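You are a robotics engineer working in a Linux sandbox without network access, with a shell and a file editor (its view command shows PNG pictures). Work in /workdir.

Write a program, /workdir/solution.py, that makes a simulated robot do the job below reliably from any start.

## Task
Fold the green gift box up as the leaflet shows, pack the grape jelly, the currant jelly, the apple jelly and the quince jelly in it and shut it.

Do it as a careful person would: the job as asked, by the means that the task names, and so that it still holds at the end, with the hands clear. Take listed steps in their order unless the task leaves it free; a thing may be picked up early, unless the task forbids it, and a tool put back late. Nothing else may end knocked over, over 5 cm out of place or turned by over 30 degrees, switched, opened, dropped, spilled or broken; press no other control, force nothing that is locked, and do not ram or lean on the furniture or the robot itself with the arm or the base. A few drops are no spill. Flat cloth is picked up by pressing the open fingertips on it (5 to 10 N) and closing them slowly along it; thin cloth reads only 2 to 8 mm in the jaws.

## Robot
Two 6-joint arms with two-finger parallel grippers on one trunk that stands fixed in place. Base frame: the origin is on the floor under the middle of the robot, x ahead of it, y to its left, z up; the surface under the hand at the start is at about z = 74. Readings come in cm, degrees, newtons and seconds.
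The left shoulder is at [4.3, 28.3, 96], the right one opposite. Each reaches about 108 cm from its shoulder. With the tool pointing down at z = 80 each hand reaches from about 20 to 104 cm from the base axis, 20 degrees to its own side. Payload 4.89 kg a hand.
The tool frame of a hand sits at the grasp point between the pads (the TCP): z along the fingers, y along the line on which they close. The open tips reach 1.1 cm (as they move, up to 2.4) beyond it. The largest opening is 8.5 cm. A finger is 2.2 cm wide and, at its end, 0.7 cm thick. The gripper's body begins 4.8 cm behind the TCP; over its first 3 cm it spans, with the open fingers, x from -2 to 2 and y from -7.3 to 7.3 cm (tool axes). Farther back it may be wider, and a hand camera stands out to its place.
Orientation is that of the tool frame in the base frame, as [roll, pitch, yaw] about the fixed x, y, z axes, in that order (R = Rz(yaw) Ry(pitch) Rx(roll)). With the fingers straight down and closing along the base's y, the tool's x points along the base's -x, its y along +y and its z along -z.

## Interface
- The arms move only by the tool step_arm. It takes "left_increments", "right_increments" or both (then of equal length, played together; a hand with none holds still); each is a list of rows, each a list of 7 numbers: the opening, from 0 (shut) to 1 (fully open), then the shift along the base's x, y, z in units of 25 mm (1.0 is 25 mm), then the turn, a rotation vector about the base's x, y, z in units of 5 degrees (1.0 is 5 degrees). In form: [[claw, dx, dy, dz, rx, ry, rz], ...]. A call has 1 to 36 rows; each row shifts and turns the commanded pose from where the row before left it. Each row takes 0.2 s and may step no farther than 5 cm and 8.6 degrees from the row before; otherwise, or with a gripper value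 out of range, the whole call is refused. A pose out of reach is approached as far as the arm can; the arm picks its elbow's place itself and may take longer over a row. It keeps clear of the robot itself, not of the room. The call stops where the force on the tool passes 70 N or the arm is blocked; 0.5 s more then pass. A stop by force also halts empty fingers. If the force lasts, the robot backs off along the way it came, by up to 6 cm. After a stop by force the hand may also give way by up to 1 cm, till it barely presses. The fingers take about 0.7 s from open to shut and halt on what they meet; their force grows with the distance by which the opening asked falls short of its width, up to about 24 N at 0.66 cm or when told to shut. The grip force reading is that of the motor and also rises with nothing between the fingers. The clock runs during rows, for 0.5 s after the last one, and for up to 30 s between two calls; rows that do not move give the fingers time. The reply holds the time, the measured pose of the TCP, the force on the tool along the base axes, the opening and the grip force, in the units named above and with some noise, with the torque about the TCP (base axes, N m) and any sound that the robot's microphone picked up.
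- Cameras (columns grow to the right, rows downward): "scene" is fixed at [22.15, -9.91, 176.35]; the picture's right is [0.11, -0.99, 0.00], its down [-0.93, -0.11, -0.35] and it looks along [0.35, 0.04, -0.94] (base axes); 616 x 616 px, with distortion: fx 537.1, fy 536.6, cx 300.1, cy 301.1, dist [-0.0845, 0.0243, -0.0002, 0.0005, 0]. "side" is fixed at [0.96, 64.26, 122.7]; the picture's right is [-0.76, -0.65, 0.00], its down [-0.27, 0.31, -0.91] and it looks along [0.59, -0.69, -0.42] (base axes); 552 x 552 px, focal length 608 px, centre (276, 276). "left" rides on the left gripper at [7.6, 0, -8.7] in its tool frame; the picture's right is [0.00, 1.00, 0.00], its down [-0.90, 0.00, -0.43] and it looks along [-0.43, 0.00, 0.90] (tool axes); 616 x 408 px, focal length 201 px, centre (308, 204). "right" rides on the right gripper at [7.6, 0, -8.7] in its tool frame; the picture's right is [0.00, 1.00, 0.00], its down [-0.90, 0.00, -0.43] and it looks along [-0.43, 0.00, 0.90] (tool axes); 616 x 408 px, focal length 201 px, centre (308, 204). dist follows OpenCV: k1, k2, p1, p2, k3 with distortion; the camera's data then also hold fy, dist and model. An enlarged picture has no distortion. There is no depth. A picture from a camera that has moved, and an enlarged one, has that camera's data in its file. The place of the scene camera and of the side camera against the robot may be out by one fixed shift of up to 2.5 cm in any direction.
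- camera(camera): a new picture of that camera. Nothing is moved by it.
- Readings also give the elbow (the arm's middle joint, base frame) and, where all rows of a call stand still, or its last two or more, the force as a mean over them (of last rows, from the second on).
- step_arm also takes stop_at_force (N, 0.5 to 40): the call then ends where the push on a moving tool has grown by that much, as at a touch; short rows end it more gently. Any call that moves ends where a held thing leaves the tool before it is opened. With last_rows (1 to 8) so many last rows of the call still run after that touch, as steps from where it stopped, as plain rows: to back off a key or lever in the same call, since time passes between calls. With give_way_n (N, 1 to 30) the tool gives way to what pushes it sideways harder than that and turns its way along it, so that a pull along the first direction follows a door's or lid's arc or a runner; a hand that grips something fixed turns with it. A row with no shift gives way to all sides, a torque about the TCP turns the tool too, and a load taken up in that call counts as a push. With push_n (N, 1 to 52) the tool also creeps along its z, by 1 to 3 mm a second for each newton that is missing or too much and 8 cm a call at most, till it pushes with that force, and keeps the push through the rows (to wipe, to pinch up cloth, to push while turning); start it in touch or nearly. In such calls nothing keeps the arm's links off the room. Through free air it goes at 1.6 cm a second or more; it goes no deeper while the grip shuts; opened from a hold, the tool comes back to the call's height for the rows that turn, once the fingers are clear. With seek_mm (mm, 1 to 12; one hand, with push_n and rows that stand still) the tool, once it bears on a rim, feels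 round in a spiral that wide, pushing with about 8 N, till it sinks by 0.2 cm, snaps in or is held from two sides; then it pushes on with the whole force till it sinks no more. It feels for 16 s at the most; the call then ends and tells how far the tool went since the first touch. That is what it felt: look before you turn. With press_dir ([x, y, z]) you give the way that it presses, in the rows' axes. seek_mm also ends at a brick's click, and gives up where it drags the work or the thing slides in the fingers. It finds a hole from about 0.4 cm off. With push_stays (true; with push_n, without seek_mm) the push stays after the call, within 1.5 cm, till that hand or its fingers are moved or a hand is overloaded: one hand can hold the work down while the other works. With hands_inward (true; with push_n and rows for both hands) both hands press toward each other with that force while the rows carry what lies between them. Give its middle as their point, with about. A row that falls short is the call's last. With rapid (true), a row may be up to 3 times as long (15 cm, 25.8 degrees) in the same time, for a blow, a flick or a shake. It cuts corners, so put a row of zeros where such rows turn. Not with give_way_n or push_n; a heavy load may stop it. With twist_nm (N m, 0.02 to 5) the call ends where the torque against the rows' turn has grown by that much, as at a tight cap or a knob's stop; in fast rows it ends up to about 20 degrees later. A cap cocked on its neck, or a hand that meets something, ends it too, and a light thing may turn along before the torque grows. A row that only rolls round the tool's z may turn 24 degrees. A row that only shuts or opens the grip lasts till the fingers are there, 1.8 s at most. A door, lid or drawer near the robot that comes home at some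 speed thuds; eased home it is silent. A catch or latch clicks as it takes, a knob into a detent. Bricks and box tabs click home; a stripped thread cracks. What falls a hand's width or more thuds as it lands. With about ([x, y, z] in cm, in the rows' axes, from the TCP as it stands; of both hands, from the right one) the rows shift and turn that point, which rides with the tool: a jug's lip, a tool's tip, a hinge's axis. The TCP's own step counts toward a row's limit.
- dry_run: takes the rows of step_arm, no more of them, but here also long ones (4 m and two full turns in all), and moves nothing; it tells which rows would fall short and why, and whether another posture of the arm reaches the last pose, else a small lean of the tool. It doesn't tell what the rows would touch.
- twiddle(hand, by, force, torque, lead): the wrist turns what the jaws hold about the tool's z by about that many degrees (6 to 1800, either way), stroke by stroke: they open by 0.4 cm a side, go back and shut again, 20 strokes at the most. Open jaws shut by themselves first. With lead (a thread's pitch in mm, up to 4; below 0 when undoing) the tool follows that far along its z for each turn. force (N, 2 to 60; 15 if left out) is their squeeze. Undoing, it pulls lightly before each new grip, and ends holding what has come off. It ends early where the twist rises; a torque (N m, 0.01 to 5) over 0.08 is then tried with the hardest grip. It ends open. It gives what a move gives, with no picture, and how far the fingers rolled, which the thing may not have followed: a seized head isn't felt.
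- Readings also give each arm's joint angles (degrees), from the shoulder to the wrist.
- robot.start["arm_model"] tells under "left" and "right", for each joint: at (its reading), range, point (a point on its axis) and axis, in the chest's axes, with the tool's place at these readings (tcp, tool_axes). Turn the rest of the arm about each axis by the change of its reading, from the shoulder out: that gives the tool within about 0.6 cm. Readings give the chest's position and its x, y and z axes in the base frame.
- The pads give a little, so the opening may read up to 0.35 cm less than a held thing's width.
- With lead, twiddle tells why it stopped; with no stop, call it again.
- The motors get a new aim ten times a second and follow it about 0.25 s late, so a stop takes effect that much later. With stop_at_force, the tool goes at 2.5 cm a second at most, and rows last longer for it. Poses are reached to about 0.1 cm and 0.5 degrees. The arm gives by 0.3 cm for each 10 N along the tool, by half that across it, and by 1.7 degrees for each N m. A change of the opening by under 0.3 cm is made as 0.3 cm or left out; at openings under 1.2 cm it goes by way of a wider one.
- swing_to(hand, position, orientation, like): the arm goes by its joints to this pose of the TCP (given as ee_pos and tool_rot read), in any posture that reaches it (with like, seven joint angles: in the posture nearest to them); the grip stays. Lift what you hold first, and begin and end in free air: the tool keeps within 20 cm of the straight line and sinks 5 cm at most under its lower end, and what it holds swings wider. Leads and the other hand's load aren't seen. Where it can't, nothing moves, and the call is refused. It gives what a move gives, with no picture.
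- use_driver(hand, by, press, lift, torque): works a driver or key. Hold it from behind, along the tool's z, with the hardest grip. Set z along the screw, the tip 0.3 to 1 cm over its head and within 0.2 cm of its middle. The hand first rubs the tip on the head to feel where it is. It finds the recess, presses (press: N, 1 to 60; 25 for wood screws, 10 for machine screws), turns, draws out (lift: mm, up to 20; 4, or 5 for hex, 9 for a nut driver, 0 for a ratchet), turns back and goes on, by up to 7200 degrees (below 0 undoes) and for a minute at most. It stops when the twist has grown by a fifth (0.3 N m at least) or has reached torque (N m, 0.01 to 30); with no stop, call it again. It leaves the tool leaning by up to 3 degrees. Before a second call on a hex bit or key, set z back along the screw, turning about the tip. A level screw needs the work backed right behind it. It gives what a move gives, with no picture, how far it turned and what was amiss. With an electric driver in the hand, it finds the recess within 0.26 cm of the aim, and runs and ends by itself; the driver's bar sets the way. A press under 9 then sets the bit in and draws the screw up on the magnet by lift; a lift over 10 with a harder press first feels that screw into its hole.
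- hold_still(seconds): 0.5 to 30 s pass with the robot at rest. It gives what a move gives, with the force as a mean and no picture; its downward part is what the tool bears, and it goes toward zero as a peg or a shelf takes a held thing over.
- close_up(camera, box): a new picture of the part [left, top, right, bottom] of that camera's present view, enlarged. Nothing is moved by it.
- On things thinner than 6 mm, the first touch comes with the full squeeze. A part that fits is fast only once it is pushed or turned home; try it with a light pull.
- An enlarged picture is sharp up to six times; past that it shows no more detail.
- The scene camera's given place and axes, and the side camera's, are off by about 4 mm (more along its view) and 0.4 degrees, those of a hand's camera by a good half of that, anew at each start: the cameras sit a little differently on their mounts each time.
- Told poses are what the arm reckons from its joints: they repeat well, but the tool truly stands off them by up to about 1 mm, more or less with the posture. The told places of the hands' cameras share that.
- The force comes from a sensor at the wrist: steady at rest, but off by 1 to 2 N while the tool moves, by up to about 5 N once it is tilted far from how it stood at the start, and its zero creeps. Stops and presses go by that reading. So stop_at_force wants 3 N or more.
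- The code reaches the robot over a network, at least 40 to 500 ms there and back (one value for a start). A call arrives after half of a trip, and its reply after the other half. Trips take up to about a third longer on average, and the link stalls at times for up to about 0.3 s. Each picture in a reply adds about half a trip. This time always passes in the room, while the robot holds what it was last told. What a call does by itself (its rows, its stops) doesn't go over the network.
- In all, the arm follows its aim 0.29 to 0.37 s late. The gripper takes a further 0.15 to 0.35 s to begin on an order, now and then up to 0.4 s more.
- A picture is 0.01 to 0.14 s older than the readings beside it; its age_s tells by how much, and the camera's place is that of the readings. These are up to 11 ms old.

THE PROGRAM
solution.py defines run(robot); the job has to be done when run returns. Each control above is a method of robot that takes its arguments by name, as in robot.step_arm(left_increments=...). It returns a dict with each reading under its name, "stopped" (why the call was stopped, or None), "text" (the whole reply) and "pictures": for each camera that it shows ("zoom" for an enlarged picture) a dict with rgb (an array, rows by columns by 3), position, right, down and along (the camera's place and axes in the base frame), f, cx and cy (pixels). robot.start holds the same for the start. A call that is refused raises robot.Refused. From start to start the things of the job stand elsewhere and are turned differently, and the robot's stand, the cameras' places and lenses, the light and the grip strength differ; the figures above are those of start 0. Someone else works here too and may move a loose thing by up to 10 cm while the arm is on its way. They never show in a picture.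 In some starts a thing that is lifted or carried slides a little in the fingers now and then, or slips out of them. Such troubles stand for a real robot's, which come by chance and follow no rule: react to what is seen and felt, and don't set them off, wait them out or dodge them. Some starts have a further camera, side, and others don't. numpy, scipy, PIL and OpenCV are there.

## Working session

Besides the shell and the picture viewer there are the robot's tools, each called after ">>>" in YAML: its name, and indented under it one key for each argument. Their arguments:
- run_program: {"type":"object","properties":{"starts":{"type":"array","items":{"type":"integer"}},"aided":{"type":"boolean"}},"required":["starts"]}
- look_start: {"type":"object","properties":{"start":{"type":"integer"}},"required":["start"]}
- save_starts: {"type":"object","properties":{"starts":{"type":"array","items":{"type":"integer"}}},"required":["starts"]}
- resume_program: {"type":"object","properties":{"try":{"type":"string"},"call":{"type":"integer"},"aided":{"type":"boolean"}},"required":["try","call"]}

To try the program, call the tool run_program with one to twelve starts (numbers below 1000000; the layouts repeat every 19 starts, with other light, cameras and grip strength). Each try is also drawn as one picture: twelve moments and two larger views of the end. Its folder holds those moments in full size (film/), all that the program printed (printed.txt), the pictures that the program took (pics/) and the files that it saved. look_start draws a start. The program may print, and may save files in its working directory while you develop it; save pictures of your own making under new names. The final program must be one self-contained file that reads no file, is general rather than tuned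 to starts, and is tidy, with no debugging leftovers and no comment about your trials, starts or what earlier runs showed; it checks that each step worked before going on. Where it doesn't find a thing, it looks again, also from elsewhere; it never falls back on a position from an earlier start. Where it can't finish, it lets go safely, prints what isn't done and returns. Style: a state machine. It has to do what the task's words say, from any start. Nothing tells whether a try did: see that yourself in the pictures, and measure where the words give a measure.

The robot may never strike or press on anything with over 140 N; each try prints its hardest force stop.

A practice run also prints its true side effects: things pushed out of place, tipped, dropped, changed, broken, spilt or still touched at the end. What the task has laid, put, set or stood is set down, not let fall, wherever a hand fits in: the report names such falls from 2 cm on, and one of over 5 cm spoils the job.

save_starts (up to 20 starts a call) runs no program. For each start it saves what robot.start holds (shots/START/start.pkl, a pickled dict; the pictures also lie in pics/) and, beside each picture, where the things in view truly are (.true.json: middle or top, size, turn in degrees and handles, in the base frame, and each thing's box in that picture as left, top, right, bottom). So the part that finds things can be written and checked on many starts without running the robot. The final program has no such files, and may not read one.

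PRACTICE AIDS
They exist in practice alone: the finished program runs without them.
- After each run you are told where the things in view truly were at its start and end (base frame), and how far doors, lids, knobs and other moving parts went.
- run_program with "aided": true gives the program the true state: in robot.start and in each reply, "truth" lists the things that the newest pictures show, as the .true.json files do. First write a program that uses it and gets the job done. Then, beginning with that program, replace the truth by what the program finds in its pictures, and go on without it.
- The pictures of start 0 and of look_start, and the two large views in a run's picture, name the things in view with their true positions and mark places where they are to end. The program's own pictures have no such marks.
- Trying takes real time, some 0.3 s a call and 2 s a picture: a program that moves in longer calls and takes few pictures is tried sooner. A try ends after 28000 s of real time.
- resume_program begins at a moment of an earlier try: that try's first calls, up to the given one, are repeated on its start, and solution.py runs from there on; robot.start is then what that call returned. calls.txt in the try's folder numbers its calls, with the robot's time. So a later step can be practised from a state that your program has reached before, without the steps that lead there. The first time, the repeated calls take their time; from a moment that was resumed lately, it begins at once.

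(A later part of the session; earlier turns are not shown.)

```bash
cd /workdir && cat dev/lib.py
```

```text
import numpy as np, cv2, time
from scipy.spatial.transform import Rotation as Rot, Slerp
np.set_printoptions(precision=2, suppress=True, linewidth=200)
HANDS=('left','right')
import builtins,traceback
def print(*a):
    with open('log.txt','a') as f: builtins.print(*a,file=f)
def run(robot):
    try: main(robot)
    except Exception as e:
        if type(robot).__name__=='Mock': raise
        print(traceback.format_exc()[-700:]); builtins.print('ERR',str(e)[:100])

DOWN=np.array([[-1.,0,0],[0,1,0],[0,0,-1]])
def rot(axis,deg): 
    a=np.array(axis,float); return Rot.from_rotvec(a/np.linalg.norm(a)*np.radians(deg)).as_matrix()
def rz(d): return rot([0,0,1],d)
SHORT={'right side':'Rs','left side':'Ls','right front ear':'Rfe','left front ear':'Lfe','right back ear':'Rbe','left back ear':'Lbe','front wall':'fw','wall top':'wt','inner wall':'iw','back wall':'bw','lid':'lid','right lid wing':'Rw','left lid wing':'Lw','lid flap':'flap'}
class Rig:
    quiet=()
    def __init__(s,robot):
        s.robot=robot; s.r=robot.start; s.cmd={}; s.grip={}; s.T={}; s.n=0; s.holding=set(); s.mock=type(robot).__name__=='Mock'
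        for h in HANDS: s.sync(h); s.grip[h]=float(np.clip(s.r[h+'_width']/8.5,0,1))
        s.note(s.r)
    def note(s,r):
        s.r={**{k:v for k,v in s.r.items() if 'mean' not in k and k!='heard'},'stopped':None,'pictures':{},**r}
        t=r.get('truth')
        if t:
            s.seen=[x['name'] for x in t]
            for x in t: s.T[x['name']]=x
    def pose(s,h): return np.array(s.r[h+'_ee_pos'],float), Rot.from_euler('xyz',s.r[h+'_tool_rot'],degrees=True).as_matrix()
    def sync(s,h): s.cmd[h]=s.pose(h)
    def force(s,h): return np.array(s.r[h+'_ft_force'],float)
    def angles(s):
        b=s.T['green gift box']
        return ' '.join(f"{v}{'' if 'green gift box '+k in s.seen else '?'}={s.T['green gift box '+k]['now']:.0f}" for k,v in SHORT.items() if v not in s.quiet and 'green gift box '+k in s.T and abs(s.T['green gift box '+k]['now'])>0.4)+f" | {b['centre']} {b['yaw']} t{b.get('tilt')}"
    def step(s,**kw):
        t=time.time(); s.note(s.robot.step_arm(**kw)); s.n+=1; s.dt=time.time()-t
        return s.r
    def go(s,step=3.,turn=7.,**kw):
        paths={h:kw.pop(h) for h in HANDS if h in kw}
        n=len(next(iter(paths.values())))
        still=[h for h in s.holding if h not in paths]
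        for h in still: paths[h]=[s.cmd[h]]*n
        way=[]; cur={h:(s.cmd[h][0],s.cmd[h][1],s.grip[h]) for h in paths}
        for i in range(n):
            k=1; d={}
            for h in paths:
                w=paths[h][i]; p,R=np.array(w[0],float),w[1]; g=w[2] if len(w)>2 and w[2] is not None else cur[h][2]
                dp=p-cur[h][0]; dr=Rot.from_matrix(R@cur[h][1].T).as_rotvec(degrees=True)
                k=max(k,int(np.ceil(np.linalg.norm(dp)/step-1e-6)),int(np.ceil(np.linalg.norm(dr)/turn-1e-6))); d[h]=(cur[h],dp,dr,g); cur[h]=(p,R,g)
            for j in range(1,k+1): way.append({h:(c[0]+dp*j/k,Rot.from_rotvec(dr*j/k,degrees=True).as_matrix()@c[1],g) for h,(c,dp,dr,g) in d.items()})
        while way:
            rows={h:[] for h in paths}; m=0
            for w in way[:36]:
                d={h:(w[h][0]-s.cmd[h][0],Rot.from_matrix(w[h][1]@s.cmd[h][1].T).as_rotvec(degrees=True)) for h in paths}
                k=max(max(1,int(np.ceil(np.linalg.norm(a)/4.9)),int(np.ceil(np.linalg.norm(b)/8.55))) for a,b in d.values())
                if len(rows[h])+k>36: break
                for h in paths:
                    rows[h]+=[[float(w[h][2]),*map(float,d[h][0]/k/2.5),*map(float,d[h][1]/k/5)]]*k; s.cmd[h]=w[h][:2]; s.grip[h]=w[h][2]
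                m+=1
            s.step(**{h+'_increments':rows[h] for h in rows},**kw)
            for h in HANDS:
                if h not in paths: s.sync(h)
            if 'out of reach' in s.r['text'] and not s.r['stopped']: s.r['stopped']='out of reach'
            if s.r['stopped'] or 'push_n' in kw:
                for h in paths:
                    if h not in still: s.sync(h)
            if s.r['stopped'] and 'left the tool' in s.r['stopped']:
                print('(left the tool)'); m=max(0,int(s.r['stopped'].split()[3])-1); s.r['stopped']=None
            elif s.r['stopped']: break
            way=way[m:]
        return s.r

def ext(g): return 1.1+np.sqrt(5.715**2-(3.76-4.25*(1-g))**2)-4.30-0.09*(1-g)

def cs(d): return np.cos(np.radians(d)),np.sin(np.radians(d))
class Job(Rig):
    TOP=166
    def __init__(s,robot):
        super().__init__(robot); s.frame()
        s.F,s.L=('left','right') if s.B[1,1]<0 else ('right','left')
    def frame(s):
        b=s.T['green gift box']; s.C=np.array([*b['centre'][:2],74.]); s.B=rz(b['yaw'])
        if s.B[0,0]>0: s.B[:,0]*=-1
    def W(s,p): return s.C+s.B@np.array(p,float)
    def ori(s,cam=0,lean=(0,0)):
        R=rz(cam+180)@DOWN; a=np.hypot(*lean)
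        if a>0: R=rot([-lean[1],lean[0],0],a)@R
        return s.lift(R)
    def lift(s,R):
        x,z=s.B@R[:,0],s.B@R[:,2]; return np.stack([x,np.cross(z,x),z],1)
    def at(s,p,R,g=0,off=(0,0)):
        return (s.W(p)-R@np.array([off[0],off[1],ext(g)]),R,g)
    def tip(s,h):
        p,R=s.pose(h); return s.B.T@(p+R[:,2]*ext(s.r[h+'_width']/8.53)-s.C)
    def f(s,h): return s.B.T@s.force(h)
    def show(s,tag,h):
        o='left' if h=='right' else 'right'; st=s.r['stopped'] or ''
        print(tag,'STOP' if 'as was asked' in st else st[:150],'e',s.tip(h),'F',s.f(h).round(1),'Fo',s.f(o).round(1),s.angles(),f"t={s.r['time']}",{k:v for k,v in s.r.items() if 'sound' in k or 'short' in k or 'heard' in k} or '')
    def mv(s,h,*w,**kw):
        s.go(**{h:list(w)},**kw)
        if s.r['stopped'] and 'as was asked' not in s.r['stopped']: raise RuntimeError(s.r['stopped'])
        extra=[l for l in s.r['text'].split('\n') if not l.startswith(('time','left_','right_','chest','stopped in','stops so far','left joints','right joints'))]
        if extra: print('>>',extra)
    def rel(s,h,d,**kw): return s.mv(h,(s.cmd[h][0]+s.B@np.array(d,float),s.cmd[h][1]),**kw)
    def pic(s,c): s.note(s.robot.camera(camera=c))
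    def wait(s,t): s.note(s.robot.hold_still(seconds=t))
    def zoom(s,c,p,size):
        cam=s.cams[c]; d=s.W(p)-cam['position']; z=d@cam['along']
        u=cam['f']*(d@cam['right'])/z+cam['cx']; v=cam['f']*(d@cam['down'])/z+cam['cy']; r=cam['f']*size/z/2
        n=cam['rgb'].shape[0]
        s.note(s.robot.close_up(camera=c,box=[int(max(u-r,0)),int(max(v-r,0)),int(min(u+r,n)),int(min(v+r,n))]))
    def view(s,p=(0,0,3),size=34,c='side'):
        if not hasattr(s,'cams'): s.cams=dict(s.robot.start.get('pictures') or {})
        if c not in s.cams: s.pic(c); s.cams[c]=s.r['pictures'][c]
        s.zoom(c,p,size)
    def up(s,h,z=8):
        p,R=s.pose(h); dz=max(0,z-s.tip(h)[2]); return (p+[0,0,dz],R)
    def other(s,h): return 'left' if h=='right' else 'right'
    def dwell(s,h,t): s.mv(h,*[s.cmd[h]]*int(t/.2))
    def land(s,h,p,R,g=0,z=8,top=.27):
        s.holding.discard(h)
        s.mv(h,s.up(h,z),s.at((*p,z),R,g),s.at((*p,top+1.6),R,g),step=4.5,turn=8.5); s.sync(h)
        s.mv(h,s.at((*p,top+.7),R,g),s.at((*p,top-.8),R,g),stop_at_force=4,step=.4)
    def press(s,h,N):
        for i in range(0 if s.mock else 3):
            d=N-s.f(h)[2]
            if abs(d)<.12*N+1: break
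            s.rel(h,(d*.0065,0,-d/34),step=.5)
        s.holding.add(h); s.show('press',h)
    def drag(s,h,centre,yaw):
        R=s.ori(0); s.land(h,(0,0),R,.9); s.press(h,20)
        p,R=s.cmd[h]; dy=(yaw-s.T['green gift box']['yaw']+90)%180-90
        s.mv(h,(np.array([*centre,p[2]]),rz(dy)@R),step=1.5,turn=4)
        s.holding.discard(h); s.mv(h,s.up(h,8)); s.view(); s.frame(); s.show('dragged',h)
    def lift_edge(s,h,edge,push,hinge,axis,angles,R,N=22,lead=1.1,holdN=50,aim=None):
        """edge: point on the card's edge; push: unit direction into the card; hinge, axis: the crease"""
        edge=np.array([*edge,0.]); push=np.array([*push,0.]); hinge=np.array([*hinge,.135]); axis=np.array([*axis,0.])
        o=s.other(h)
        s.land(h,(edge-push*(lead+.7))[:2],R,0,top=0); s.show('table',h)
        s.press(o,holdN)
        s.rel(h,push*1.1+[0,0,-.08],step=.3); s.show('in',h)
        if aim is not None: push=np.array([*aim,0.])-edge; push/=np.linalg.norm(push)
        for i in range(0 if s.mock else 3):
            f=-s.f(h)@push
            if f>N-3: break
            s.rel(h,(push+[0,0,-.4*max(0,push[0])])*(N-f)/30,step=.2); s.show('in',h)
        p0=s.cmd[h][0]+[0,0,s.f(h)[2]/30]; c=edge+push*(-s.f(h)@push)/30
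        for part in angles:
            s.mv(h,*[(p0+s.B@(hinge+rot(axis,a)@(c-hinge)-c),R) for a in part]); s.show('arc',h)
    def fold_over(s,h,hinge,out,length,top,R,r=3.8,dwell=7,z=8,lead=1.1):
        hinge=np.array([*hinge,0.]); o=np.array([*out,0.]); Z=np.array([0,0,1.])
        P=lambda d,z:s.at(hinge+o*(d+lead)+Z*z,R)
        Q=lambda a:P(r*cs(a)[0]+.14*cs(a)[1],.14+r*cs(a)[1]-.14*cs(a)[0])
        s.mv(h,P(0,length+1.2),P(length+.5,length+1.2),P(length+.5,length*.4),P(length*.7,length*.4),*[Q(a) for a in np.linspace(65,top,9)],step=2); s.show('over',h)
        s.dwell(h,dwell)
        s.mv(h,Q(top-20),Q(top-40),Q(top-60),Q(top-80),P(.7,length+1),P(0,z),step=2); s.show('done',h); s.frame()
    def ear(s,h,sx,sy,top=155,dwell=7,a0=-65):
        R=s.ori(0)
        def P(a,z=1.4,r=4.0):
            c,n=cs(a); d=np.array([-sx*n,sy*c]); m=np.array([sx*c,sy*n])
            k=.14+1.1*abs(m[0])+1.25*abs(m[1])
            return s.at((*(np.array([sx*8.65,sy*7.06])+r*d+k*m),z),R)
        s.mv(h,s.up(h),P(a0,8),P(a0),*[P(a) for a in np.linspace(a0+15,top,int((top-a0)/13))],step=4,turn=8.5); s.show('ear',h)
        s.dwell(h,dwell)
        s.mv(h,P(top-15),P(top-30),P(top-45),P(top-60),P(top-80),P(top-80,8)); s.show('done',h); s.frame()
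    def goto(s,h,p,R=None,g=0,z=8):
        s.holding.discard(h); s.mv(h,s.up(h,z),s.at(p,s.ori() if R is None else R,g),step=4.5,turn=8.5); s.sync(h)
    def sides(s):
        for sx in (1,-1):
            if sx<0: s.goto(s.L,(3,12,8),s.ori(0,(0,30))); s.goto(s.F,(-13,-4,8))
            s.land(s.L,(-2*sx,1.5),s.ori(0,(0,30)))
            R=s.ori(0)
            s.lift_edge(s.F,(13.78*sx,-1.5),(-sx,0),(8.65*sx,0),(0,-sx),[(3,6,10,14,19,25),(32,40,48,57,66,75,85,95)],R,N=26)
            s.frame()
            s.fold_over(s.F,(8.65*sx,-3.5),(sx,0),5.13,s.TOP,R)
    def ears(s):
        s.goto(s.F,(-11,-12,8))
        s.land(s.L,(0,3),s.ori(0,(0,30))); s.press(s.L,20)
        for sx in (-1,1): s.ear(s.F,sx,-1)
        s.goto(s.L,(0,12,8),s.ori(0,(0,30))); s.goto(s.L,(-11,12,8))
        s.land(s.F,(0,-2),s.ori(0,(0,-30))); s.press(s.F,20)
        for sx in (-1,1): s.ear(s.L,sx,1)
    def pinch_side(s,h,y,cam):
        R=s.ori(cam,(0,15)); s.holding.discard(h)
        s.mv(h,s.up(h,8),s.at((9.3,y,8),R,.55),step=4.5,turn=8.5); s.sync(h)
        s.mv(h,s.at((9.3,y,1.9),R,.55),step=1.5)
        s.mv(h,s.at((8.65,y,1.9),R,0),step=.2); s.dwell(h,.8); s.show('pinch',h); print(s.r[h+'_width'])
    def front_up(s):
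        F,L=s.F,s.L
        def P(th,d=1.5,x=4.7):
            ph=np.clip(85-th,8,35); c,n=cs(th); E=np.array([-7.41-11*c-.135*n,.135+11*n-.135*c]); c,n=cs(ph)
            return s.at((x,*(E+d*np.array([n,-c])-1.1*np.array([c,n]))),s.ori(90,(0,-ph)))
        s.goto(F,(4.7,-21,8),s.ori(90,(0,-35)))
        s.pinch_side(L,3.5,90)
        s.rel(L,(0,0,4.5),step=1); s.holding.add(L); s.view(); s.show('lifted',L)
        p,R,_=P(13.5)
        s.mv(F,(p+s.B@[0,-2.5,3],R),(p+s.B@[0,-2.5,0.3],R),(p,R),step=1.5); s.show('under',F)
        s.rel(L,(0,0,-4.5),step=.7); s.show('down',L); s.press(L,15); s.view()
        for part in ((16,20,24,28,32),(37,42,47,52,57),(62,67,72,76,80,84)):
            s.mv(F,*[P(a) for a in part]); s.show('up',F)
        s.view(); s.dwell(F,4)
        s.mv(F,*[P(a) for a in (75,65,55,45,38)]); s.show('back',F)
        s.holding.discard(L); s.mv(L,(*s.pose(L),.45),(*s.pose(L),.45),(*s.pose(L),.45)); s.mv(L,s.up(L,8)); s.view(); s.frame(); s.show('rest',F)
    def roll(s):
        F,L=s.F,s.L; R=s.ori(-90)
        def P(th): c,n=cs(th); return s.at((0,-7.41-10.75*c-.135*n-1.1,.135+10.75*n-.135*c-1.8),R)
        def Q(g,r=3.6):
            c,n=cs(min(g,90)); B=np.array([-7.41+.69*n,5.22+.69*c]); c,n=cs(g); N=np.array([-c,n]); C=B+r*np.array([n,c])+.135*N
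            return s.at((0,C[0]+(-1.1 if g<85 else 1.1 if g>95 else 0),C[1]),R)
        s.mv(F,s.up(F,9),s.at((0,-18,9),s.ori(0)),s.at((0,-18,9),R),P(35),step=4,turn=8.5); s.sync(F)
        s.land(L,(0,5),s.ori(0,(0,33))); s.press(L,30)
        s.mv(F,*[P(a) for a in range(40,91,5)]); s.show('wall',F); s.view((0,-6,4),22)
        for part in (range(5,46,5),range(50,81,5),range(100,116,5),range(120,136,5),range(140,156,5),range(160,171,5),(174,178,182),(186,)):
            s.mv(F,*[Q(a,np.interp(a,(80,150),(3.6,4.2))) for a in part]); s.view((0,-6,4),22); s.show(f'roll{part[-1]}',F)
        s.mv(F,Q(165,4.2),s.at((0,-3,7),R)); s.view((0,-6,4),22); s.show('open',F)
    def back_up(s):
        F,L=s.F,s.L; R=s.ori(0)
        def P(th,d=1.5):
            ph=np.clip(85-th,8,35); c,n=cs(th); E=np.array([7.4+23.25*c+.135*n,.135+23.25*n-.135*c]); c,n=cs(ph)
            return s.at((0,*(E+d*np.array([-n,-c])+1.1*np.array([c,-n]))),s.ori(-90,(0,ph)))
        s.goto(L,(0,20,9),s.ori(0,(0,30))); s.goto(L,(0,33,8),s.ori(-90,(0,35)))
        s.holding.discard(F); s.mv(F,s.up(F,8),s.at((0,-7.06,8),R,.5),step=4.5,turn=8.5); s.sync(F)
        s.mv(F,s.at((0,-7.06,2.6),R,.5),step=1.5); s.mv(F,s.at((0,-7.06,2.0),R,0),step=.2); s.dwell(F,.8); s.show('pinch',F); print(s.r[F+'_width'])
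        p0,R0=s.cmd[F]; e=s.W((0,-7.55,0)); ax=np.cross(s.B[:,1],[0,0,1])
        T=lambda a:(e+rot(ax,a)@(p0-e),rot(ax,a)@R0)
        s.mv(F,T(3.5),T(7)); s.holding.add(F); s.view((0,10,3),50); s.show('tipped',F)
        p,R,_=P(6.3)
        s.mv(L,(p+s.B@[0,2.5,3],R),(p+s.B@[0,2.5,0.3],R),(p,R),step=1.5); s.show('under',L)
        s.mv(F,T(3.5),T(0)); s.press(F,10); s.view((0,10,3),50)
        for part in ((9,12,16,20,24,28,32),(37,42,47,52,57),(62,67,72,76,80,84,88,92)):
            s.mv(L,*[P(a) for a in part]); s.view((0,10,8),50); s.show('up',L)
        s.dwell(L,3)
        s.mv(L,*[P(a) for a in (85,75,65,55,45,35)]); s.show('back',L)
        s.mv(L,(s.cmd[L][0]+s.B@[0,4,0],s.cmd[L][1])); s.view((0,10,8),50); s.show('rest',L)
    def lid_down(s):
        F,L=s.F,s.L; R=s.ori(0,(0,-30))
        s.holding.discard(F); s.mv(F,*[(*s.pose(F),.45)]*3); s.mv(F,s.up(F,8))
        s.goto(L,(0,36,12),s.ori(0))
        def P(th,r=10.5): c,n=cs(th); return s.at((0,7.4+r*c-.6*n,.135+r*n+.6*c),R)
        s.mv(F,s.at((0,2,14),R),P(70),*[P(a) for a in (60,50,40,30,20,10,5)]); s.sync(F)
        s.mv(F,s.at((0,17.9,-.5),R),stop_at_force=6,step=.4); s.view((0,10,3),50); s.show('flat',F)
    def over(s,h,hinge,out,length,top,R,r=3.2,dwell=7,z=8):
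        hinge=np.array([*hinge,0.]); o=np.array([*out,0.]); Z=np.array([0,0,1.])
        P=lambda d,z:s.at(hinge+o*(d+1.1)+Z*z,R)
        Q=lambda a:P(r*cs(a)[0]+.14*cs(a)[1],.14+r*cs(a)[1]-.14*cs(a)[0])
        s.mv(h,P(0,length+1.2),P(length+.5,length+1.2),P(length+.5,length*.4),P(length*.7,length*.4),*[Q(a) for a in np.linspace(65,top,10)],step=2); s.view((0,20,3),34); s.show('over',h)
        s.dwell(h,dwell)
        s.mv(h,*[Q(a) for a in np.linspace(top-20,85,5)],P(.7,length+1),P(0,z),step=2); s.view((0,20,3),34); s.show('done',h)
    def lidframe(s):
        c=np.array([*s.T['green gift box lid']['centre'][:2],74.]); s.C=c-s.B@[0,19.42,0]
    def flap(s):
        R=s.ori(90)
        s.lift_edge(s.L,(0,30.65),(0,-1),(0,26.32),(1,0),[(3,6,10,14,19,25),(32,40,48,57,66,75,85,95)],R,N=24,lead=1.1)
        s.view((0,20,3),34); s.lidframe()
        s.dwell(s.L,2); s.rel(s.L,(0,0,1.5),step=.5); s.rel(s.L,(0,2,3))
    def wing(s,sx):
        R=s.ori(0)
        s.lift_edge(s.L,(12.55*sx,21.5),(-sx,0),(8.22*sx,0),(0,-sx),[(3,6,10,14,19,25),(32,40,48,57,66,75,85,95)],R,N=24)
        s.view((0,20,3),34); s.lidframe()
        s.over(s.L,(8.22*sx,23),(sx,0),4.33,161,R)
    def lid_free(s):
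        F,L=s.F,s.L; R=s.ori(0,(0,-30))
        def P(th,r=10.5): c,n=cs(th); return s.at((0,7.4+r*c-.6*n,.135+r*n+.6*c),R)
        s.goto(L,(16,34,12),s.ori(0)); s.holding.discard(F)
        s.mv(F,*[P(a) for a in range(4,49,4)],P(60),P(70),s.at((0,10,22),R)); s.sync(F); s.wait(1.5); s.view((0,10,3),50); s.frame(); s.show('free',F)
    def pack(s,name,slot):
        j=np.array(s.T[name]['centre']); h='left' if j[1]>0 else 'right'; o=s.other(h)
        cam=-90 if h==s.F else -90
        R=s.ori(cam); q=lambda p,g:(np.array(p)-R[:,2]*0,R,g)
        s.mv(h,s.up(h,22),q([*j[:2],98],.9),step=4.5,turn=8.5); s.sync(h)
        s.mv(h,q([*j[:2],81],.9),q([*j[:2],77.2],.9),step=3); s.mv(h,q([*j[:2],77.2],.3)); s.dwell(h,.8); s.show('grip',h); print(s.r[h+'_width'])
        t=s.W((*slot,0)); s.mv(h,q([*j[:2],98],.3),q([*t[:2],98],.3),q([*t[:2],79],.3),step=4); s.dwell(h,.6); s.show('over',h)
        s.mv(h,q([*t[:2],76.8],.3),stop_at_force=4,step=.4); s.show('down',h)
        s.mv(h,*[(*s.cmd[h],.6)]*4); s.mv(h,s.up(h,10)); s.mv(h,s.up(h,22),q([60,30 if h=='left' else -30,98],.9),step=4.5); s.view((0,5,3),40)
    def shut(s):
        F,L=s.F,s.L
        def P(th,d=2.,E=18.9):
            ph=np.clip(85-th,10,35); c,n=cs(th); E=np.array([7.4+E*c+.135*n,.135+E*n-.135*c]); c,n=cs(ph)
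            return s.at((0,*(E+d*np.array([-n,-c])+1.1*np.array([c,-n]))),s.ori(90,(0,ph)))
        def Q(g,r=None):
            r=r or np.interp(g,(30,60),(11.5,7)); c,n=cs(g); return s.at((0,7.4-r*n+.135*c+1.08,5.265+r*c+.135*n-.19),s.ori(90,(0,10)))
        def T(g,f,r):
            c,n=cs(g); H=np.array([7.4-13.79*n,5.265+13.79*c]); c,n=cs(g+f); C=H+r*np.array([-n,c])+.135*np.array([c,n])
            return s.at((0,C[0]-1.08,C[1]-.19),s.ori(-90,(0,-10)))
        RF=s.ori(-90,(0,-25))
        s.goto(F,(0,-10.5,9),RF,z=22); s.mv(F,s.at((0,-10.5,1.5),RF),s.at((0,-8.6,1.5),RF)); s.holding.add(F)
        p,R,_=P(25); s.mv(L,s.up(L,22),(p+s.B@[0,5,15],R,0),(p+s.B@[0,5,0],R),(p,R),step=4,turn=8.5); s.sync(L)
        s.mv(L,*[P(a) for a in range(30,91,5)]); s.view((0,5,6),40); s.show('up',L)
        for part in ((5,10,15,20,25,30),(35,40,45,50,55,60,64)):
            s.mv(L,*[Q(a) for a in part]); s.view((0,0,5),30); s.show(f'lid{part[-1]}',L)
        s.holding={L}
        p,R,_=T(64,40,3.5); s.mv(F,s.at((0,-12,2),RF),s.at((0,-12,11),RF),(p+s.B@[0,-1,1],R),(p,R)); s.view((0,0,5),30); s.show('ready',F)
        s.mv(F,*[T(64,f,np.interp(f,(50,108),(3.5,3))) for f in (50,60,70,80,90,100,108)]); s.view((0,0,5),30); s.show('tuck',F)
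        gs=(66,68,70,72,74,76); s.go(**{L:[Q(a) for a in gs],F:[T(a,np.interp(a,(64,76),(108,106)),np.interp(a,(64,76),(3,2.2))) for a in gs]}); s.view((0,0,5),30); s.show('in',F)
        s.mv(F,(s.cmd[F][0]+s.B@[0,-2,.5],s.cmd[F][1])); s.rel(F,(0,-6,4)); s.view((0,0,5),30); s.show('away',L)
        s.mv(L,*[Q(a,np.interp(a,(76,90),(7,10))) for a in (79,82,85,88,90,92)]); s.view((0,0,5),30); s.show('down',L)
        s.press(L,8); s.holding.discard(L); s.dwell(L,5); s.rel(L,(0,0,1),step=.3); s.view((0,0,5),30); s.show('rel',L)
        s.rel(L,(0,0,4),step=.5); s.view((0,0,5),30); s.show('rel',L); s.wait(20); s.view((0,0,5),30); s.show('later',L)
```

```bash
cd /workdir && cat dev/src/10_head.py dev/src/20_arms.py dev/src/30_box.py
```

```text
"""Fold the green gift box as its leaflet shows, pack four jellies in it and shut it.

Lengths are in cm, angles in degrees, forces in N.  Points of the box are given in the box frame:
its origin is on the table under the middle of the box's floor, y runs toward the lid, x toward
the robot (mirrored where need be, the blank being symmetric) and z up.
"""
from collections import namedtuple

import cv2
import numpy as np
from scipy import ndimage
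from scipy.spatial.transform import Rotation

HANDS = ("left", "right")
UP = np.array([0.0, 0.0, 1.0])
Pose = namedtuple("Pose", "place axes grip")


class Setback(Exception):
    """A step did not work out; the job looks again and goes on from what it sees."""


def vec(*values):
    return np.array(values, float)


def cos_sin(angle):
    return np.cos(np.radians(angle)), np.sin(np.radians(angle))


def turn(axis, angle):
    axis = np.asarray(axis, float)
    return Rotation.from_rotvec(axis / np.linalg.norm(axis) * np.radians(angle)).as_matrix()


def turn_between(start, end):
    return Rotation.from_matrix(end @ start.T).as_rotvec(degrees=True)


def wrap(angle):
    return (angle + 180.0) % 360.0 - 180.0
# ---------------------------------------------------------------------------------------- arms

FULL_OPENING = 8.53
ROW_SHIFT, ROW_TURN, ROWS_PER_CALL, ROW_TIME = 4.9, 8.5, 36, 0.2


def finger_reach(grip):
    """How far the fingertips stand out beyond the TCP at this opening."""
    shut = 1.0 - grip
    return np.sqrt(5.715 ** 2 - (3.76 - 4.25 * shut) ** 2) - 3.2 - 0.09 * shut


def pointing_down(camera_side):
    """Tool axes with the fingers down and the camera toward this heading."""
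    return turn(UP, camera_side) @ np.diag([1.0, -1.0, -1.0])


def between(start, end, part):
    swing = Rotation.from_rotvec(turn_between(start.axes, end.axes) * part, degrees=True)
    return Pose(start.place + (end.place - start.place) * part, swing.as_matrix() @ start.axes, end.grip)


def rows_needed(start, end, shift, swing):
    return max(1, int(np.ceil(np.linalg.norm(end.place - start.place) / shift - 1e-6)),
               int(np.ceil(np.linalg.norm(turn_between(start.axes, end.axes)) / swing - 1e-6)))


class Arms:
    """Plays paths of tool poses and keeps the readings."""

    def __init__(self, robot):
        self.robot = robot
        self.reading = dict(robot.start)
        self.aim = {hand: self.pose(hand, min(1.0, self.width(hand) / FULL_OPENING)) for hand in HANDS}
        self.holding = set()  # hands that keep pressing while the other one moves
        self.heard = ""

    def pose(self, hand, grip=None):
        axes = Rotation.from_euler("xyz", self.reading[hand + "_tool_rot"], degrees=True).as_matrix()
        return Pose(vec(*self.reading[hand + "_ee_pos"]), axes, self.aim[hand].grip if grip is None else grip)

    def width(self, hand):
        return float(self.reading[hand + "_width"])

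    def force(self, hand):
        return vec(*self.reading[hand + "_ft_force"])

    def tip(self, hand):
        pose = self.pose(hand)
        return pose.place + pose.axes[:, 2] * finger_reach(np.clip(self.width(hand) / FULL_OPENING, 0, 1))

    def play(self, paths, shift=3.0, swing=7.0, touch=None):
        """Moves the hands through their poses together.  Tells whether the touch (N) ended the move."""
        count = len(next(iter(paths.values())))
        resting = {hand: [self.aim[hand]] * count for hand in self.holding if hand not in paths}
        way = self._subdivide({**paths, **resting}, shift, swing)
        options = {"stop_at_force": touch} if touch else {}
        while way:
            rows, done = self._rows(way)
            reply = self.robot.step_arm(**{hand + "_increments": rows[hand] for hand in rows}, **options)
            self.reading.update(reply)
            self.heard += str(reply.get("heard") or "")
            stop = reply["stopped"] or ("out of reach" if "out of reach" in reply["text"] else None)
            for hand in HANDS:
                if stop or hand not in rows:
                    self.aim[hand] = self.pose(hand)
            if stop and "left the tool" in stop:
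                done = max(0, int(stop.split()[3]) - 1)
            elif stop and "as was asked" in stop:
                return True
            elif stop:
                raise Setback("the move was stopped: " + stop)
            way = way[done:]
        return False

    def _subdivide(self, paths, shift, swing):
        way, last = [], {hand: self.aim[hand] for hand in paths}
        for poses in zip(*paths.values()):
            goal = dict(zip(paths, poses))
            count = max(rows_needed(last[hand], goal[hand], shift, swing) for hand in paths)
            way += [{hand: between(last[hand], goal[hand], (k + 1) / count) for hand in paths} for k in range(count)]
            last = goal
        return way

    def _rows(self, way):
        rows, done = {hand: [] for hand in way[0]}, 0
        for goal in way:
            count = max(rows_needed(self.aim[hand], goal[hand], ROW_SHIFT + 0.05, ROW_TURN + 0.05) for hand in goal)
            if max(map(len, rows.values())) + count > ROWS_PER_CALL:
                break
            for hand, pose in goal.items():
                shift = (pose.place - self.aim[hand].place) / 2.5
                swing = turn_between(self.aim[hand].axes, pose.axes) / 5.0
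                rows[hand] += [[float(pose.grip), *(shift / count).tolist(), *(swing / count).tolist()]] * count
                self.aim[hand] = pose
            done += 1
        return rows, done

    def move(self, hand, *poses, **options):
        return self.play({hand: poses}, **options)

    def travel(self, paths):
        """A quick move through free air; shorter paths wait at their ends."""
        self.holding -= set(paths)
        count = max(map(len, paths.values()))
        self.play({hand: [*path, *[path[-1]] * (count - len(path))] for hand, path in paths.items()},
                  ROW_SHIFT, ROW_TURN)
        for hand in paths:
            self.aim[hand] = self.pose(hand)

    def stay(self, hand, seconds, grip=None):
        pose = self.aim[hand] if grip is None else self.aim[hand]._replace(grip=grip)
        self.move(hand, *[pose] * int(round(seconds / ROW_TIME)))
# ----------------------------------------------------------------------------------- box model

CARD = 0.27
NEAR, FAR = 1, -1
SIDE_NAME = {NEAR: "near", FAR: "far"}

# A panel is hinged to its parent along the line that lies `hinge` cm from the middle of the flat
# blank in the direction `out`; it reaches `length` cm beyond that line.
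Panel = namedtuple("Panel", "parent out hinge length outline")


def blank_panels():
    def both_halves(*half):
        return [*half, *[(-x, y) for x, y in reversed(half)]]

    front, back = (0, -1), (0, 1)
    panels = {
        "floor": Panel(None, back, 0, 0, both_halves((8.65, -7.41), (8.65, 7.4))),
        "front wall": Panel("floor", front, 7.41, 5.09, both_halves((8.85, -12.5), (8.85, -7.41))),
        "wall top": Panel("front wall", front, 12.5, 0.69, both_halves((8.35, -13.19), (8.35, -12.5))),
        "inner wall": Panel("wall top", front, 13.19, 5.0, both_halves((8.15, -18.12), (8.35, -13.19))),
        "back wall": Panel("floor", back, 7.4, 5.13, both_halves((8.65, 7.4), (8.65, 12.53))),
        "lid": Panel("back wall", back, 12.53, 13.79, both_halves((8.3, 12.53), (8.3, 26.32))),
        "flap": Panel("lid", back, 26.32, 4.38, both_halves((7.65, 26.32), (6.6, 30.72))),
    }
    ear = [(9.0, 7.06), (13.6, 7.06), (13.6, 11.0), (12.6, 13.0), (9.0, 13.0)]
    wing = [(8.22, 13.05), (9.7, 13.7), (11.1, 15.35), (12.55, 17.9), (12.55, 24.15), (8.22, 25.75)]
    tab = [(3.1, -18.1), (6.4, -18.1), (6.4, -18.42), (3.1, -18.42)]
    for sign, name in SIDE_NAME.items():
        side = [(sign * x, y) for x, y in ((8.65, -7.2), (13.78, -7.2), (13.78, 7.2), (8.65, 7.2))]
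        panels[name + " side"] = Panel("floor", (sign, 0), 8.65, 5.13, side)
        panels[name + " wing"] = Panel("lid", (sign, 0), 8.22, 4.33, [(sign * x, y) for x, y in wing])
        panels[name + " tab"] = Panel("inner wall", front, 18.1, 0.3, [(sign * x, y) for x, y in tab])
        for end, out in (("front", front), ("back", back)):
            outline = [(sign * x, out[1] * y) for x, y in ear]
            panels[f"{name} {end} ear"] = Panel(name + " side", out, 7.06, 5.94, outline)
    return panels


PANELS = blank_panels()
SLABS = {name: np.array([(x, y, z) for z in (0, CARD) for x, y in panel.outline]) for name, panel in PANELS.items()}
SLAB_ENDS = np.cumsum([len(slab) for slab in SLABS.values()])


def folding(panel, angle):
    """The 4 x 4 transform that folds a panel up about its crease."""
    (x, y), (c, s) = panel.out, cos_sin(angle)
    rotation = np.array([[y * y + c * x * x, (c - 1) * x * y, -s * x],
                         [(c - 1) * x * y, x * x + c * y * y, -s * y],
                         [s * x, s * y, c]])
    pivot = vec(x * panel.hinge, y * panel.hinge, CARD / 2)
    transform = np.eye(4)
    transform[:3, :3], transform[:3, 3] = rotation, pivot - rotation @ pivot
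    return transform


class Box:
    """Where the box lies ("x", "y", "z", "heading" of its y axis) and how far each panel is folded."""

    def __init__(self, state, resting_on="floor"):
        self.state = {**dict.fromkeys(PANELS, 0.0), **state}
        self.resting_on = resting_on

    def __getitem__(self, name):
        return self.state[name]

    def changed(self, changes):
        return Box({**self.state, **changes}, self.resting_on)

    @property
    def origin(self):
        return vec(self["x"], self["y"], self["z"])

    @property
    def axes(self):
        c, s = cos_sin(self["heading"])
        mirror = -1.0 if s > 0 else 1.0
        return np.array([[mirror * s, c, 0], [-mirror * c, s, 0], [0, 0, 1]])

    def to_base(self, points):
        return self.origin + np.asarray(points, float) @ self.axes.T

    def from_base(self, points):
        return (np.asarray(points, float) - self.origin) @ self.axes

    def transforms(self):
        chain = {None: np.eye(4)}
        for name, panel in PANELS.items():
            chain[name] = chain[panel.parent] @ folding(panel, self[name])
        level = np.linalg.inv(chain[self.resting_on])
        return {name: level @ chain[name] for name in PANELS}

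    def corners(self):
        """The corners of all panels in the base frame, one slab after the other."""
        moved = [SLABS[name] @ t[:3, :3].T + t[:3, 3] for name, t in self.transforms().items()]
        return self.to_base(np.vstack(moved))
```

```bash
cd /workdir && cat dev/src/40_vision.py dev/src/45_jars.py dev/src/50_table.py
```

```text
# -------------------------------------------------------------------------------------- vision

MOUNT_SPREAD = vec(0.25, 0.25, 0.25, 0.3, 0.3, 0.3)  # how far a hand camera may sit off its told pose
EDGE_BLEED = 0.3  # pixels by which the brighter table spreads over the card's edge


class View:
    """One picture of a hand camera, with its green parts picked out."""

    def __init__(self, hand, picture):
        self.hand = hand
        self.told_place = vec(*picture["position"])
        self.told_axes = np.array([picture["right"], picture["down"], picture["along"]], float).T
        self.focal, self.middle = float(picture["f"]), vec(picture["cx"], picture["cy"]) - 0.5
        self.mount(np.zeros(6))
        self.rgb = np.asarray(picture["rgb"], np.float32)
        red, green, blue = cv2.split(cv2.GaussianBlur(self.rgb, (0, 0), 0.7))
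        self.size = green.shape
        self.greenness = (green - red) / (green + red + 12)
        self.green = (self.greenness > 0.085) & (green > 1.06 * blue + 1)
        self.bright = (self.greenness < 0.05) & (green > 0.42 * np.percentile(green, 85)) & (blue < 1.12 * green)

    def mount(self, error):
        self.place = self.told_place + self.told_axes @ error[:3]
        self.axes = self.told_axes @ Rotation.from_rotvec(error[3:], degrees=True).as_matrix()

    def project(self, points):
        """Pixels of base-frame points, and their depths."""
        seen = (points - self.place) @ self.axes
        depth = seen[..., 2]
        return self.middle + self.focal * seen[..., :2] / np.maximum(depth, 0.5)[..., None], depth

    def on_plane(self, pixels, height):
        """Where the rays through these pixels meet the level plane at this height."""
        rays = np.concatenate([(pixels - self.middle) / self.focal, np.ones_like(pixels[..., :1])], -1) @ self.axes.T
        return self.place + rays * ((height - self.place[2]) / np.minimum(rays[..., 2], -1e-3))[..., None]

    def sample(self, layer, pixels, smooth=cv2.INTER_LINEAR):
        pixels = pixels.astype(np.float32)
        return cv2.remap(np.asarray(layer, np.float32), pixels[..., 0], pixels[..., 1], smooth)

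    def evidence(self):
        """+1 where the picture shows green, -1 where it shows the background, 0 where it cannot tell."""
        return self.green.astype(np.float32) - self.bright

    def outlines(self, corners):
        """The pixels of the box's corners and, for each panel in front of the camera, its outline's indices."""
        pixels, depth = self.project(corners)
        loops = [index[cv2.convexHull(pixels[index].astype(np.float32), returnPoints=False).ravel()]
                 for index in np.split(np.arange(len(corners)), SLAB_ENDS[:-1]) if depth[index].min() > 1.5]
        return pixels, loops

    def silhouette(self, pixels, loops):
        mask = np.zeros(self.size, np.uint8)
        for loop in loops:
            cv2.fillConvexPoly(mask, np.round(pixels[loop] * 8).astype(np.int32), 1, shift=3)
        return mask

    def agreement(self, box):
        """The evidence summed over the box's silhouette."""
        return float((self.evidence() * self.silhouette(*self.outlines(box.corners()))).sum())

    def match_edges(self, corners, reach):
        """Pairs points of the silhouette with the green's edge within `reach` pixels of them."""
        pixels, loops = self.outlines(corners)
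        mask = self.silhouette(pixels, loops)
        first, second, parts = [], [], []
        for loop in loops:
            for a, b in zip(loop, np.roll(loop, -1)):
                count = int(min(np.linalg.norm(pixels[b] - pixels[a]), 900) / 5)
                first += [a] * count
                second += [b] * count
                parts += [(k + 0.5) / count for k in range(count)]
        if not parts:
            return None
        first, second, parts = np.array(first), np.array(second), np.array(parts)[:, None]
        points = pixels[first] * (1 - parts) + pixels[second] * parts
        normals = (pixels[second] - pixels[first]) @ np.array([[0.0, -1.0], [1.0, 0.0]])
        normals /= np.linalg.norm(normals, axis=1, keepdims=True)

        def along(layer, offsets):
            return self.sample(layer, points[:, None] + normals[:, None] * np.asarray(offsets)[..., None])

        outer = (along(mask, [2.0, 4.0]).max(1) < 0.3) & (np.abs(points - self.middle) < self.middle - 3).all(1)
        offsets = np.arange(-reach - 4, reach + 5)
        greenness = along(self.greenness, offsets)
        drop = greenness[:, 3:-5] - greenness[:, 5:-3]
        valid = (along(self.green, offsets)[:, 1:-7] > 0.5) & (along(self.bright, offsets)[:, 7:-1] > 0.5)
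        merit = drop * valid * np.exp(-0.5 * (offsets[4:-4] / reach) ** 2)
        best = np.clip(merit.argmax(1), 1, drop.shape[1] - 2)
        before, peak, after = (drop[np.arange(len(best)), best + k] for k in (-1, 0, 1))
        gap = offsets[4:-4][best] + np.clip(0.5 * (before - after) / np.minimum(before - 2 * peak + after, -1e-6), -1, 1)
        found = outer & (merit.max(1) > 0.035)
        targets = points + normals * (gap[:, None] + EDGE_BLEED)
        return Edges(first[found], second[found], parts[found], normals[found], targets[found])


class Edges(namedtuple("Edges", "first second parts normals targets")):
    """Points on the panels' edges and the places in a picture where they ought to lie."""

    def gaps(self, pixels):
        points = pixels[self.first] * (1 - self.parts) + pixels[self.second] * self.parts
        return ((points - self.targets) * self.normals).sum(1)


def fit_box(box, views, spread, mounts=None, reaches=(12, 8, 5, 3, 3)):
    """Fits the named parts of the box's state (name: expected error) to the green's edges in the views.

    With `mounts` (hand: six errors) the cameras' mounts are fitted too, in place.  Returns the box,
    the number of edge points that fit it closely and the remaining uncertainty of each name.
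    """
    names, hands = list(spread), list(mounts or ())
    sigma = np.concatenate([[spread[name] for name in names], *[MOUNT_SPREAD] * len(hands)])
    prior = np.concatenate([[box[name] for name in names], np.zeros(6 * len(hands))])
    values = np.concatenate([prior[:len(names)], *[mounts[hand] for hand in hands]])

    def apply(trial):
        for hand, error in zip(hands, trial[len(names):].reshape(-1, 6)):
            mounts[hand] = error
            for view in views:
                if view.hand == hand:
                    view.mount(error)
        return box.changed(dict(zip(names, trial)))

    def gaps(trial, matches):
        corners = apply(trial).corners()
        return np.concatenate([[], *[edges.gaps(view.project(corners)[0]) for view, edges in matches]])

    for reach in reaches:
        corners = apply(values).corners()
        matches = [(view, edges) for view in views if (edges := view.match_edges(corners, reach)) is not None]
        gap = gaps(values, matches)
        slopes = np.stack([(gaps(values + 0.01 * unit, matches) - gap) / 0.01 for unit in np.eye(len(values))], 1)
        step = np.zeros(len(values))
        for tolerance in np.geomspace(reach, max(0.6, reach / 5), 4):
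            weights = 0.25 / (1 + ((gap + slopes @ step) / tolerance) ** 2) ** 2
            information = slopes.T @ (slopes * weights[:, None]) + np.diag(sigma ** -2.0)
            step = -np.linalg.solve(information, slopes.T @ (weights * gap) + (values - prior) / sigma ** 2)
        values = values + step
    support = int((np.abs(gap + slopes @ step) < 1.2).sum())
    return apply(values), support, dict(zip(names, np.sqrt(np.diag(np.linalg.inv(information)))))


def table_grid(centre, half_size, cell):
    """Base-frame points of a square patch at the centre's height; rows run along x, columns along y."""
    steps = np.arange(-half_size, half_size + cell / 2, cell)
    return centre + np.stack(np.meshgrid(steps, steps, [0.0], indexing="ij"), -1)[:, :, 0]


def search_box(box, views, distance, turns):
    """The shift (up to `distance`) and the turn that lay the box's silhouette best on the green."""
    cell, half = 0.5, 36.0
    wide = table_grid(box.origin, half + distance, cell)
    seen = []
    for view in views:
        pixels, depth = view.project(wide)
        seen.append(view.sample(view.evidence(), pixels) * (depth > 1.5).astype(np.float32))
    best = (-np.inf, {})
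    for angle in turns:
        corners = box.changed({"heading": box["heading"] + angle}).corners()
        score = 0
        for view, evidence in zip(views, seen):
            shadow = view.place + (corners - view.place) * (
                (view.place[2] - box["z"]) / np.maximum(view.place[2] - corners[:, 2:], 2.0))
            cells = ((shadow - box.origin)[:, 1::-1] + half) / cell
            template = np.zeros((int(2 * half / cell) + 1,) * 2, np.float32)
            for slab in np.split(cells, SLAB_ENDS[:-1]):
                cv2.fillConvexPoly(template, cv2.convexHull(np.round(slab * 8).astype(np.int32)), 1.0, shift=3)
            score = score + cv2.matchTemplate(evidence, template, cv2.TM_CCORR)
        if score.max() > best[0]:
            dx, dy = np.array(np.unravel_index(score.argmax(), score.shape)) * cell - distance
            best = (score.max(), {"x": box["x"] + dx, "y": box["y"] + dy, "heading": wrap(box["heading"] + angle)})
    return box.changed(best[1])
JAR_RADIUS, JAR_HEIGHT = 2.05, 4.0
LID_HUES = {"grape": -68.0, "currant": -3.0, "apple": 41.0, "quince": 19.0}
TABLE_TINT = vec(1.0, 0.96, 0.84)


def balanced(view, centre):
    """The view's colours, scaled so that the table round this point has its usual tint and a red of 1."""
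    pixels, _ = view.project(table_grid(centre, 16.0, 1.0))
    plain = view.sample(view.bright, pixels) > 0.9
    if plain.sum() < 30:
        return None
    return view.rgb * (TABLE_TINT / np.median(view.sample(view.rgb, pixels)[plain], 0)).astype(np.float32)


def find_jars(views, centre, half_size, cell):
    """Finds jar lids within a square round a point of the table.  Returns name: (place, score).

    A lid is a colourful disc of the right size with a plain ring round it, except toward the camera,
    where the jar's own side shows.  The hue of the disc tells the jelly.
    """
    grid = table_grid(centre + JAR_HEIGHT * UP, half_size, cell)
    offset = table_grid(vec(0, 0, 0), cell * np.ceil(3.0 / cell), cell)[..., :2]
    radius, bearing = np.linalg.norm(offset, axis=-1), np.arctan2(offset[..., 1], offset[..., 0])
    disc = np.clip((JAR_RADIUS - radius) / cell + 0.5, 0, 1)
    ring = (1 - disc) * (radius < 2.9)
    rim = disc * (radius > 1.55)

    def mean(layer, kernel, total=None):
        return cv2.filter2D(layer, -1, (kernel / (total or kernel.sum())).astype(np.float32))

    score = weight = colour = 0
    for view in views:
        rgb = balanced(view, centre)
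        if rgb is None:
            continue
        pixels, depth = view.project(grid)
        rgb = view.sample(rgb, pixels)
        neutral = rgb / TABLE_TINT.astype(np.float32)
        high, low = neutral.max(-1), neutral.min(-1)
        vivid = np.clip(((high - low) / (high + 0.1) - 0.14) / 0.2, 0, 1) * (rgb[..., 0] > 1.02 * rgb[..., 1])
        glare = np.clip((high - 1.1) / 0.15, 0, 1)
        yellowness = (rgb[..., 1] - rgb[..., 2]) / (np.abs(rgb[..., 0] - rgb[..., 2]) + 0.05)
        gold = np.maximum(vivid * np.clip((yellowness - 0.1) / 0.25, 0, 1), glare)
        seen = (((high > 0.38) | (vivid > 0.5) | (view.sample(view.green, pixels) > 0.5)) & (depth > 3))
        away = (grid - view.place)[..., :2] / (view.place[2] - grid[..., 2:])
        slant = np.linalg.norm(away, axis=-1)
        around = mean(vivid, ring) + sum(
            away[..., k] / np.maximum(slant, 0.2) * mean(vivid, ring * wave(bearing), ring.sum())
            for k, wave in enumerate((np.cos, np.sin)))
        trust = np.clip(mean(seen.astype(np.float32), disc + ring) * 8 - 7, 0, 1) / (1 + slant ** 2) ** 2
        uneven = np.hypot(*[mean(gold, rim * wave(2 * bearing), rim.sum()) for wave in (np.cos, np.sin)])
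        lid = mean(vivid, disc - rim) * (mean(gold, rim) - 2 * uneven)
        score = score + trust * (np.sqrt(np.maximum(lid, 0)) - around)
        colour = colour + trust[..., None] * mean(rgb * vivid[..., None], radius < 1.2)
        weight = weight + trust
    if np.isscalar(weight):
        return {}
    score = score / (weight + 0.02)
    peaks = np.argwhere((score == ndimage.maximum_filter(score, int(3 / cell))) & (score > 0.3))
    jars = {}
    for i, j in sorted(peaks, key=lambda peak: score[tuple(peak)]):
        hue = wrap(cv2.cvtColor(colour[i, j].astype(np.float32)[None, None], cv2.COLOR_RGB2HSV)[0, 0, 0])
        name = min(LID_HUES, key=lambda kind: abs(LID_HUES[kind] - hue))
        DEBUG.append((name, grid[i, j, :2], score[i, j], hue, weight[i, j]))
        if abs(LID_HUES[name] - hue) < 30:
            jars[name] = (grid[i, j] - JAR_HEIGHT * UP, float(score[i, j]))
    return jars
class Table:
    """A map of the table top: how far each point is from its edges and from other things on it.

    The top is plain, so whatever shows as an edge in most views, laid onto its plane, is either one
    of its own straight edges or a thing that stands on it.
    """

    CELL = 0.5

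    def __init__(self, views, box, jars):
        self.centre = box.origin
        grid = table_grid(self.centre, 65.0, self.CELL)
        self.corner = grid[0, 0, :2]
        faint, sharp, weight = np.zeros((3, *grid.shape[:2]))
        for view in views:
            rgb = balanced(view, self.centre)
            if rgb is None:
                continue
            pixels, depth = view.project(grid)
            shade = np.log(view.sample(cv2.GaussianBlur(rgb, (0, 0), 0.7), pixels) + 0.1)
            contrast = np.hypot(*np.gradient(shade, axis=(0, 1))).max(-1)
            slant = np.linalg.norm((grid - view.place)[..., :2], axis=-1) / (view.place[2] - box["z"])
            seen = (view.sample(self._open_part(view, rgb, box, jars), pixels) > 0.99) & (depth > 3)
            trust = ndimage.binary_erosion(seen, np.ones((3, 3))) / (1 + slant ** 2)
            faint += trust * np.minimum(contrast / 0.06, 1)
            sharp += trust * np.minimum(contrast / 0.15, 1)
            weight += trust
        weight[weight == 0] = np.nan
        self.edges = []
        for heading, half_length in ((180, 45), (90, 30), (-90, 30)):
            self._find_edge(faint / weight, heading, half_length)
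        taken = (sharp / weight > 0.45) & (self.from_edge(grid) > 2.5)
        for place in jars:
            taken &= np.linalg.norm(grid - place, axis=-1) > JAR_RADIUS + 3.5
        taken = ndimage.binary_fill_holes(ndimage.binary_closing(taken, iterations=3))
        taken = ndimage.binary_opening(taken, np.ones((3, 3)))
        self.distance = (ndimage.distance_transform_edt(~taken) - ndimage.distance_transform_edt(taken)) * self.CELL

    @staticmethod
    def _open_part(view, rgb, box, jars):
        """The part of a picture that is not hidden by the gripper, the box or a jar."""
        dark, _ = ndimage.label(rgb.max(-1) < 0.4)
        own = np.isin(dark, dark[-1][dark[-1] > 0])
        hidden = view.silhouette(*view.outlines(box.corners()))
        ring = [(*(JAR_RADIUS * vec(*cos_sin(angle))), z) for angle in range(0, 360, 30) for z in (0, JAR_HEIGHT)]
        for place in jars:
            pixels, depth = view.project(place + np.array(ring))
            if depth.min() > 3:
                cv2.fillConvexPoly(hidden, cv2.convexHull(pixels.astype(np.int32)), 1)
        return ~(ndimage.binary_dilation(own, iterations=8) | ndimage.binary_dilation(hidden, iterations=3))

    def _find_edge(self, edginess, heading, half_length):
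        """Adds the longest unbroken line that lies about in this direction from the centre, if there is one."""
        best, distances = (0.3, None), np.arange(4.0, 62.0, self.CELL)
        for angle in np.arange(heading - 10, heading + 10.1, 0.5):
            c, s = cos_sin(angle)
            along = np.arange(-half_length, half_length, 1.0)[:, None] * vec(-s, c, 0)
            points = self.centre + distances[:, None, None] * vec(c, s, 0) + along
            values = np.where(self.from_edge(points) > 0, self._look_up(edginess, points), np.nan)
            known = np.isfinite(values).sum(1)
            weakest = np.sort(values, 1)[np.arange(len(values)), known // 4]
            usual = np.nansum(values, 1) / np.maximum(known, 1)
            merit = np.where(known > 20, (weakest + usual) / 2 - np.roll(usual, 6), 0)
            if merit.max() > best[0]:
                best = (merit.max(), (vec(c, s, 0), distances[merit.argmax()]))
        DEBUG2.append((heading,best))
        if best[1]:
            self.edges.append(best[1])

    def _look_up(self, layer, points):
        cells = np.clip(np.round((points[..., :2] - self.corner) / self.CELL).astype(int), 0, len(layer) - 1)
        return layer[cells[..., 0], cells[..., 1]]

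    def from_edge(self, points):
        inside = np.full(points.shape[:-1], 99.0)
        for outward, distance in self.edges:
            inside = np.minimum(inside, distance - (points - self.centre) @ outward)
        return inside

    def from_things(self, points):
        return self._look_up(self.distance, points)
DEBUG=[];DEBUG2=[]
```

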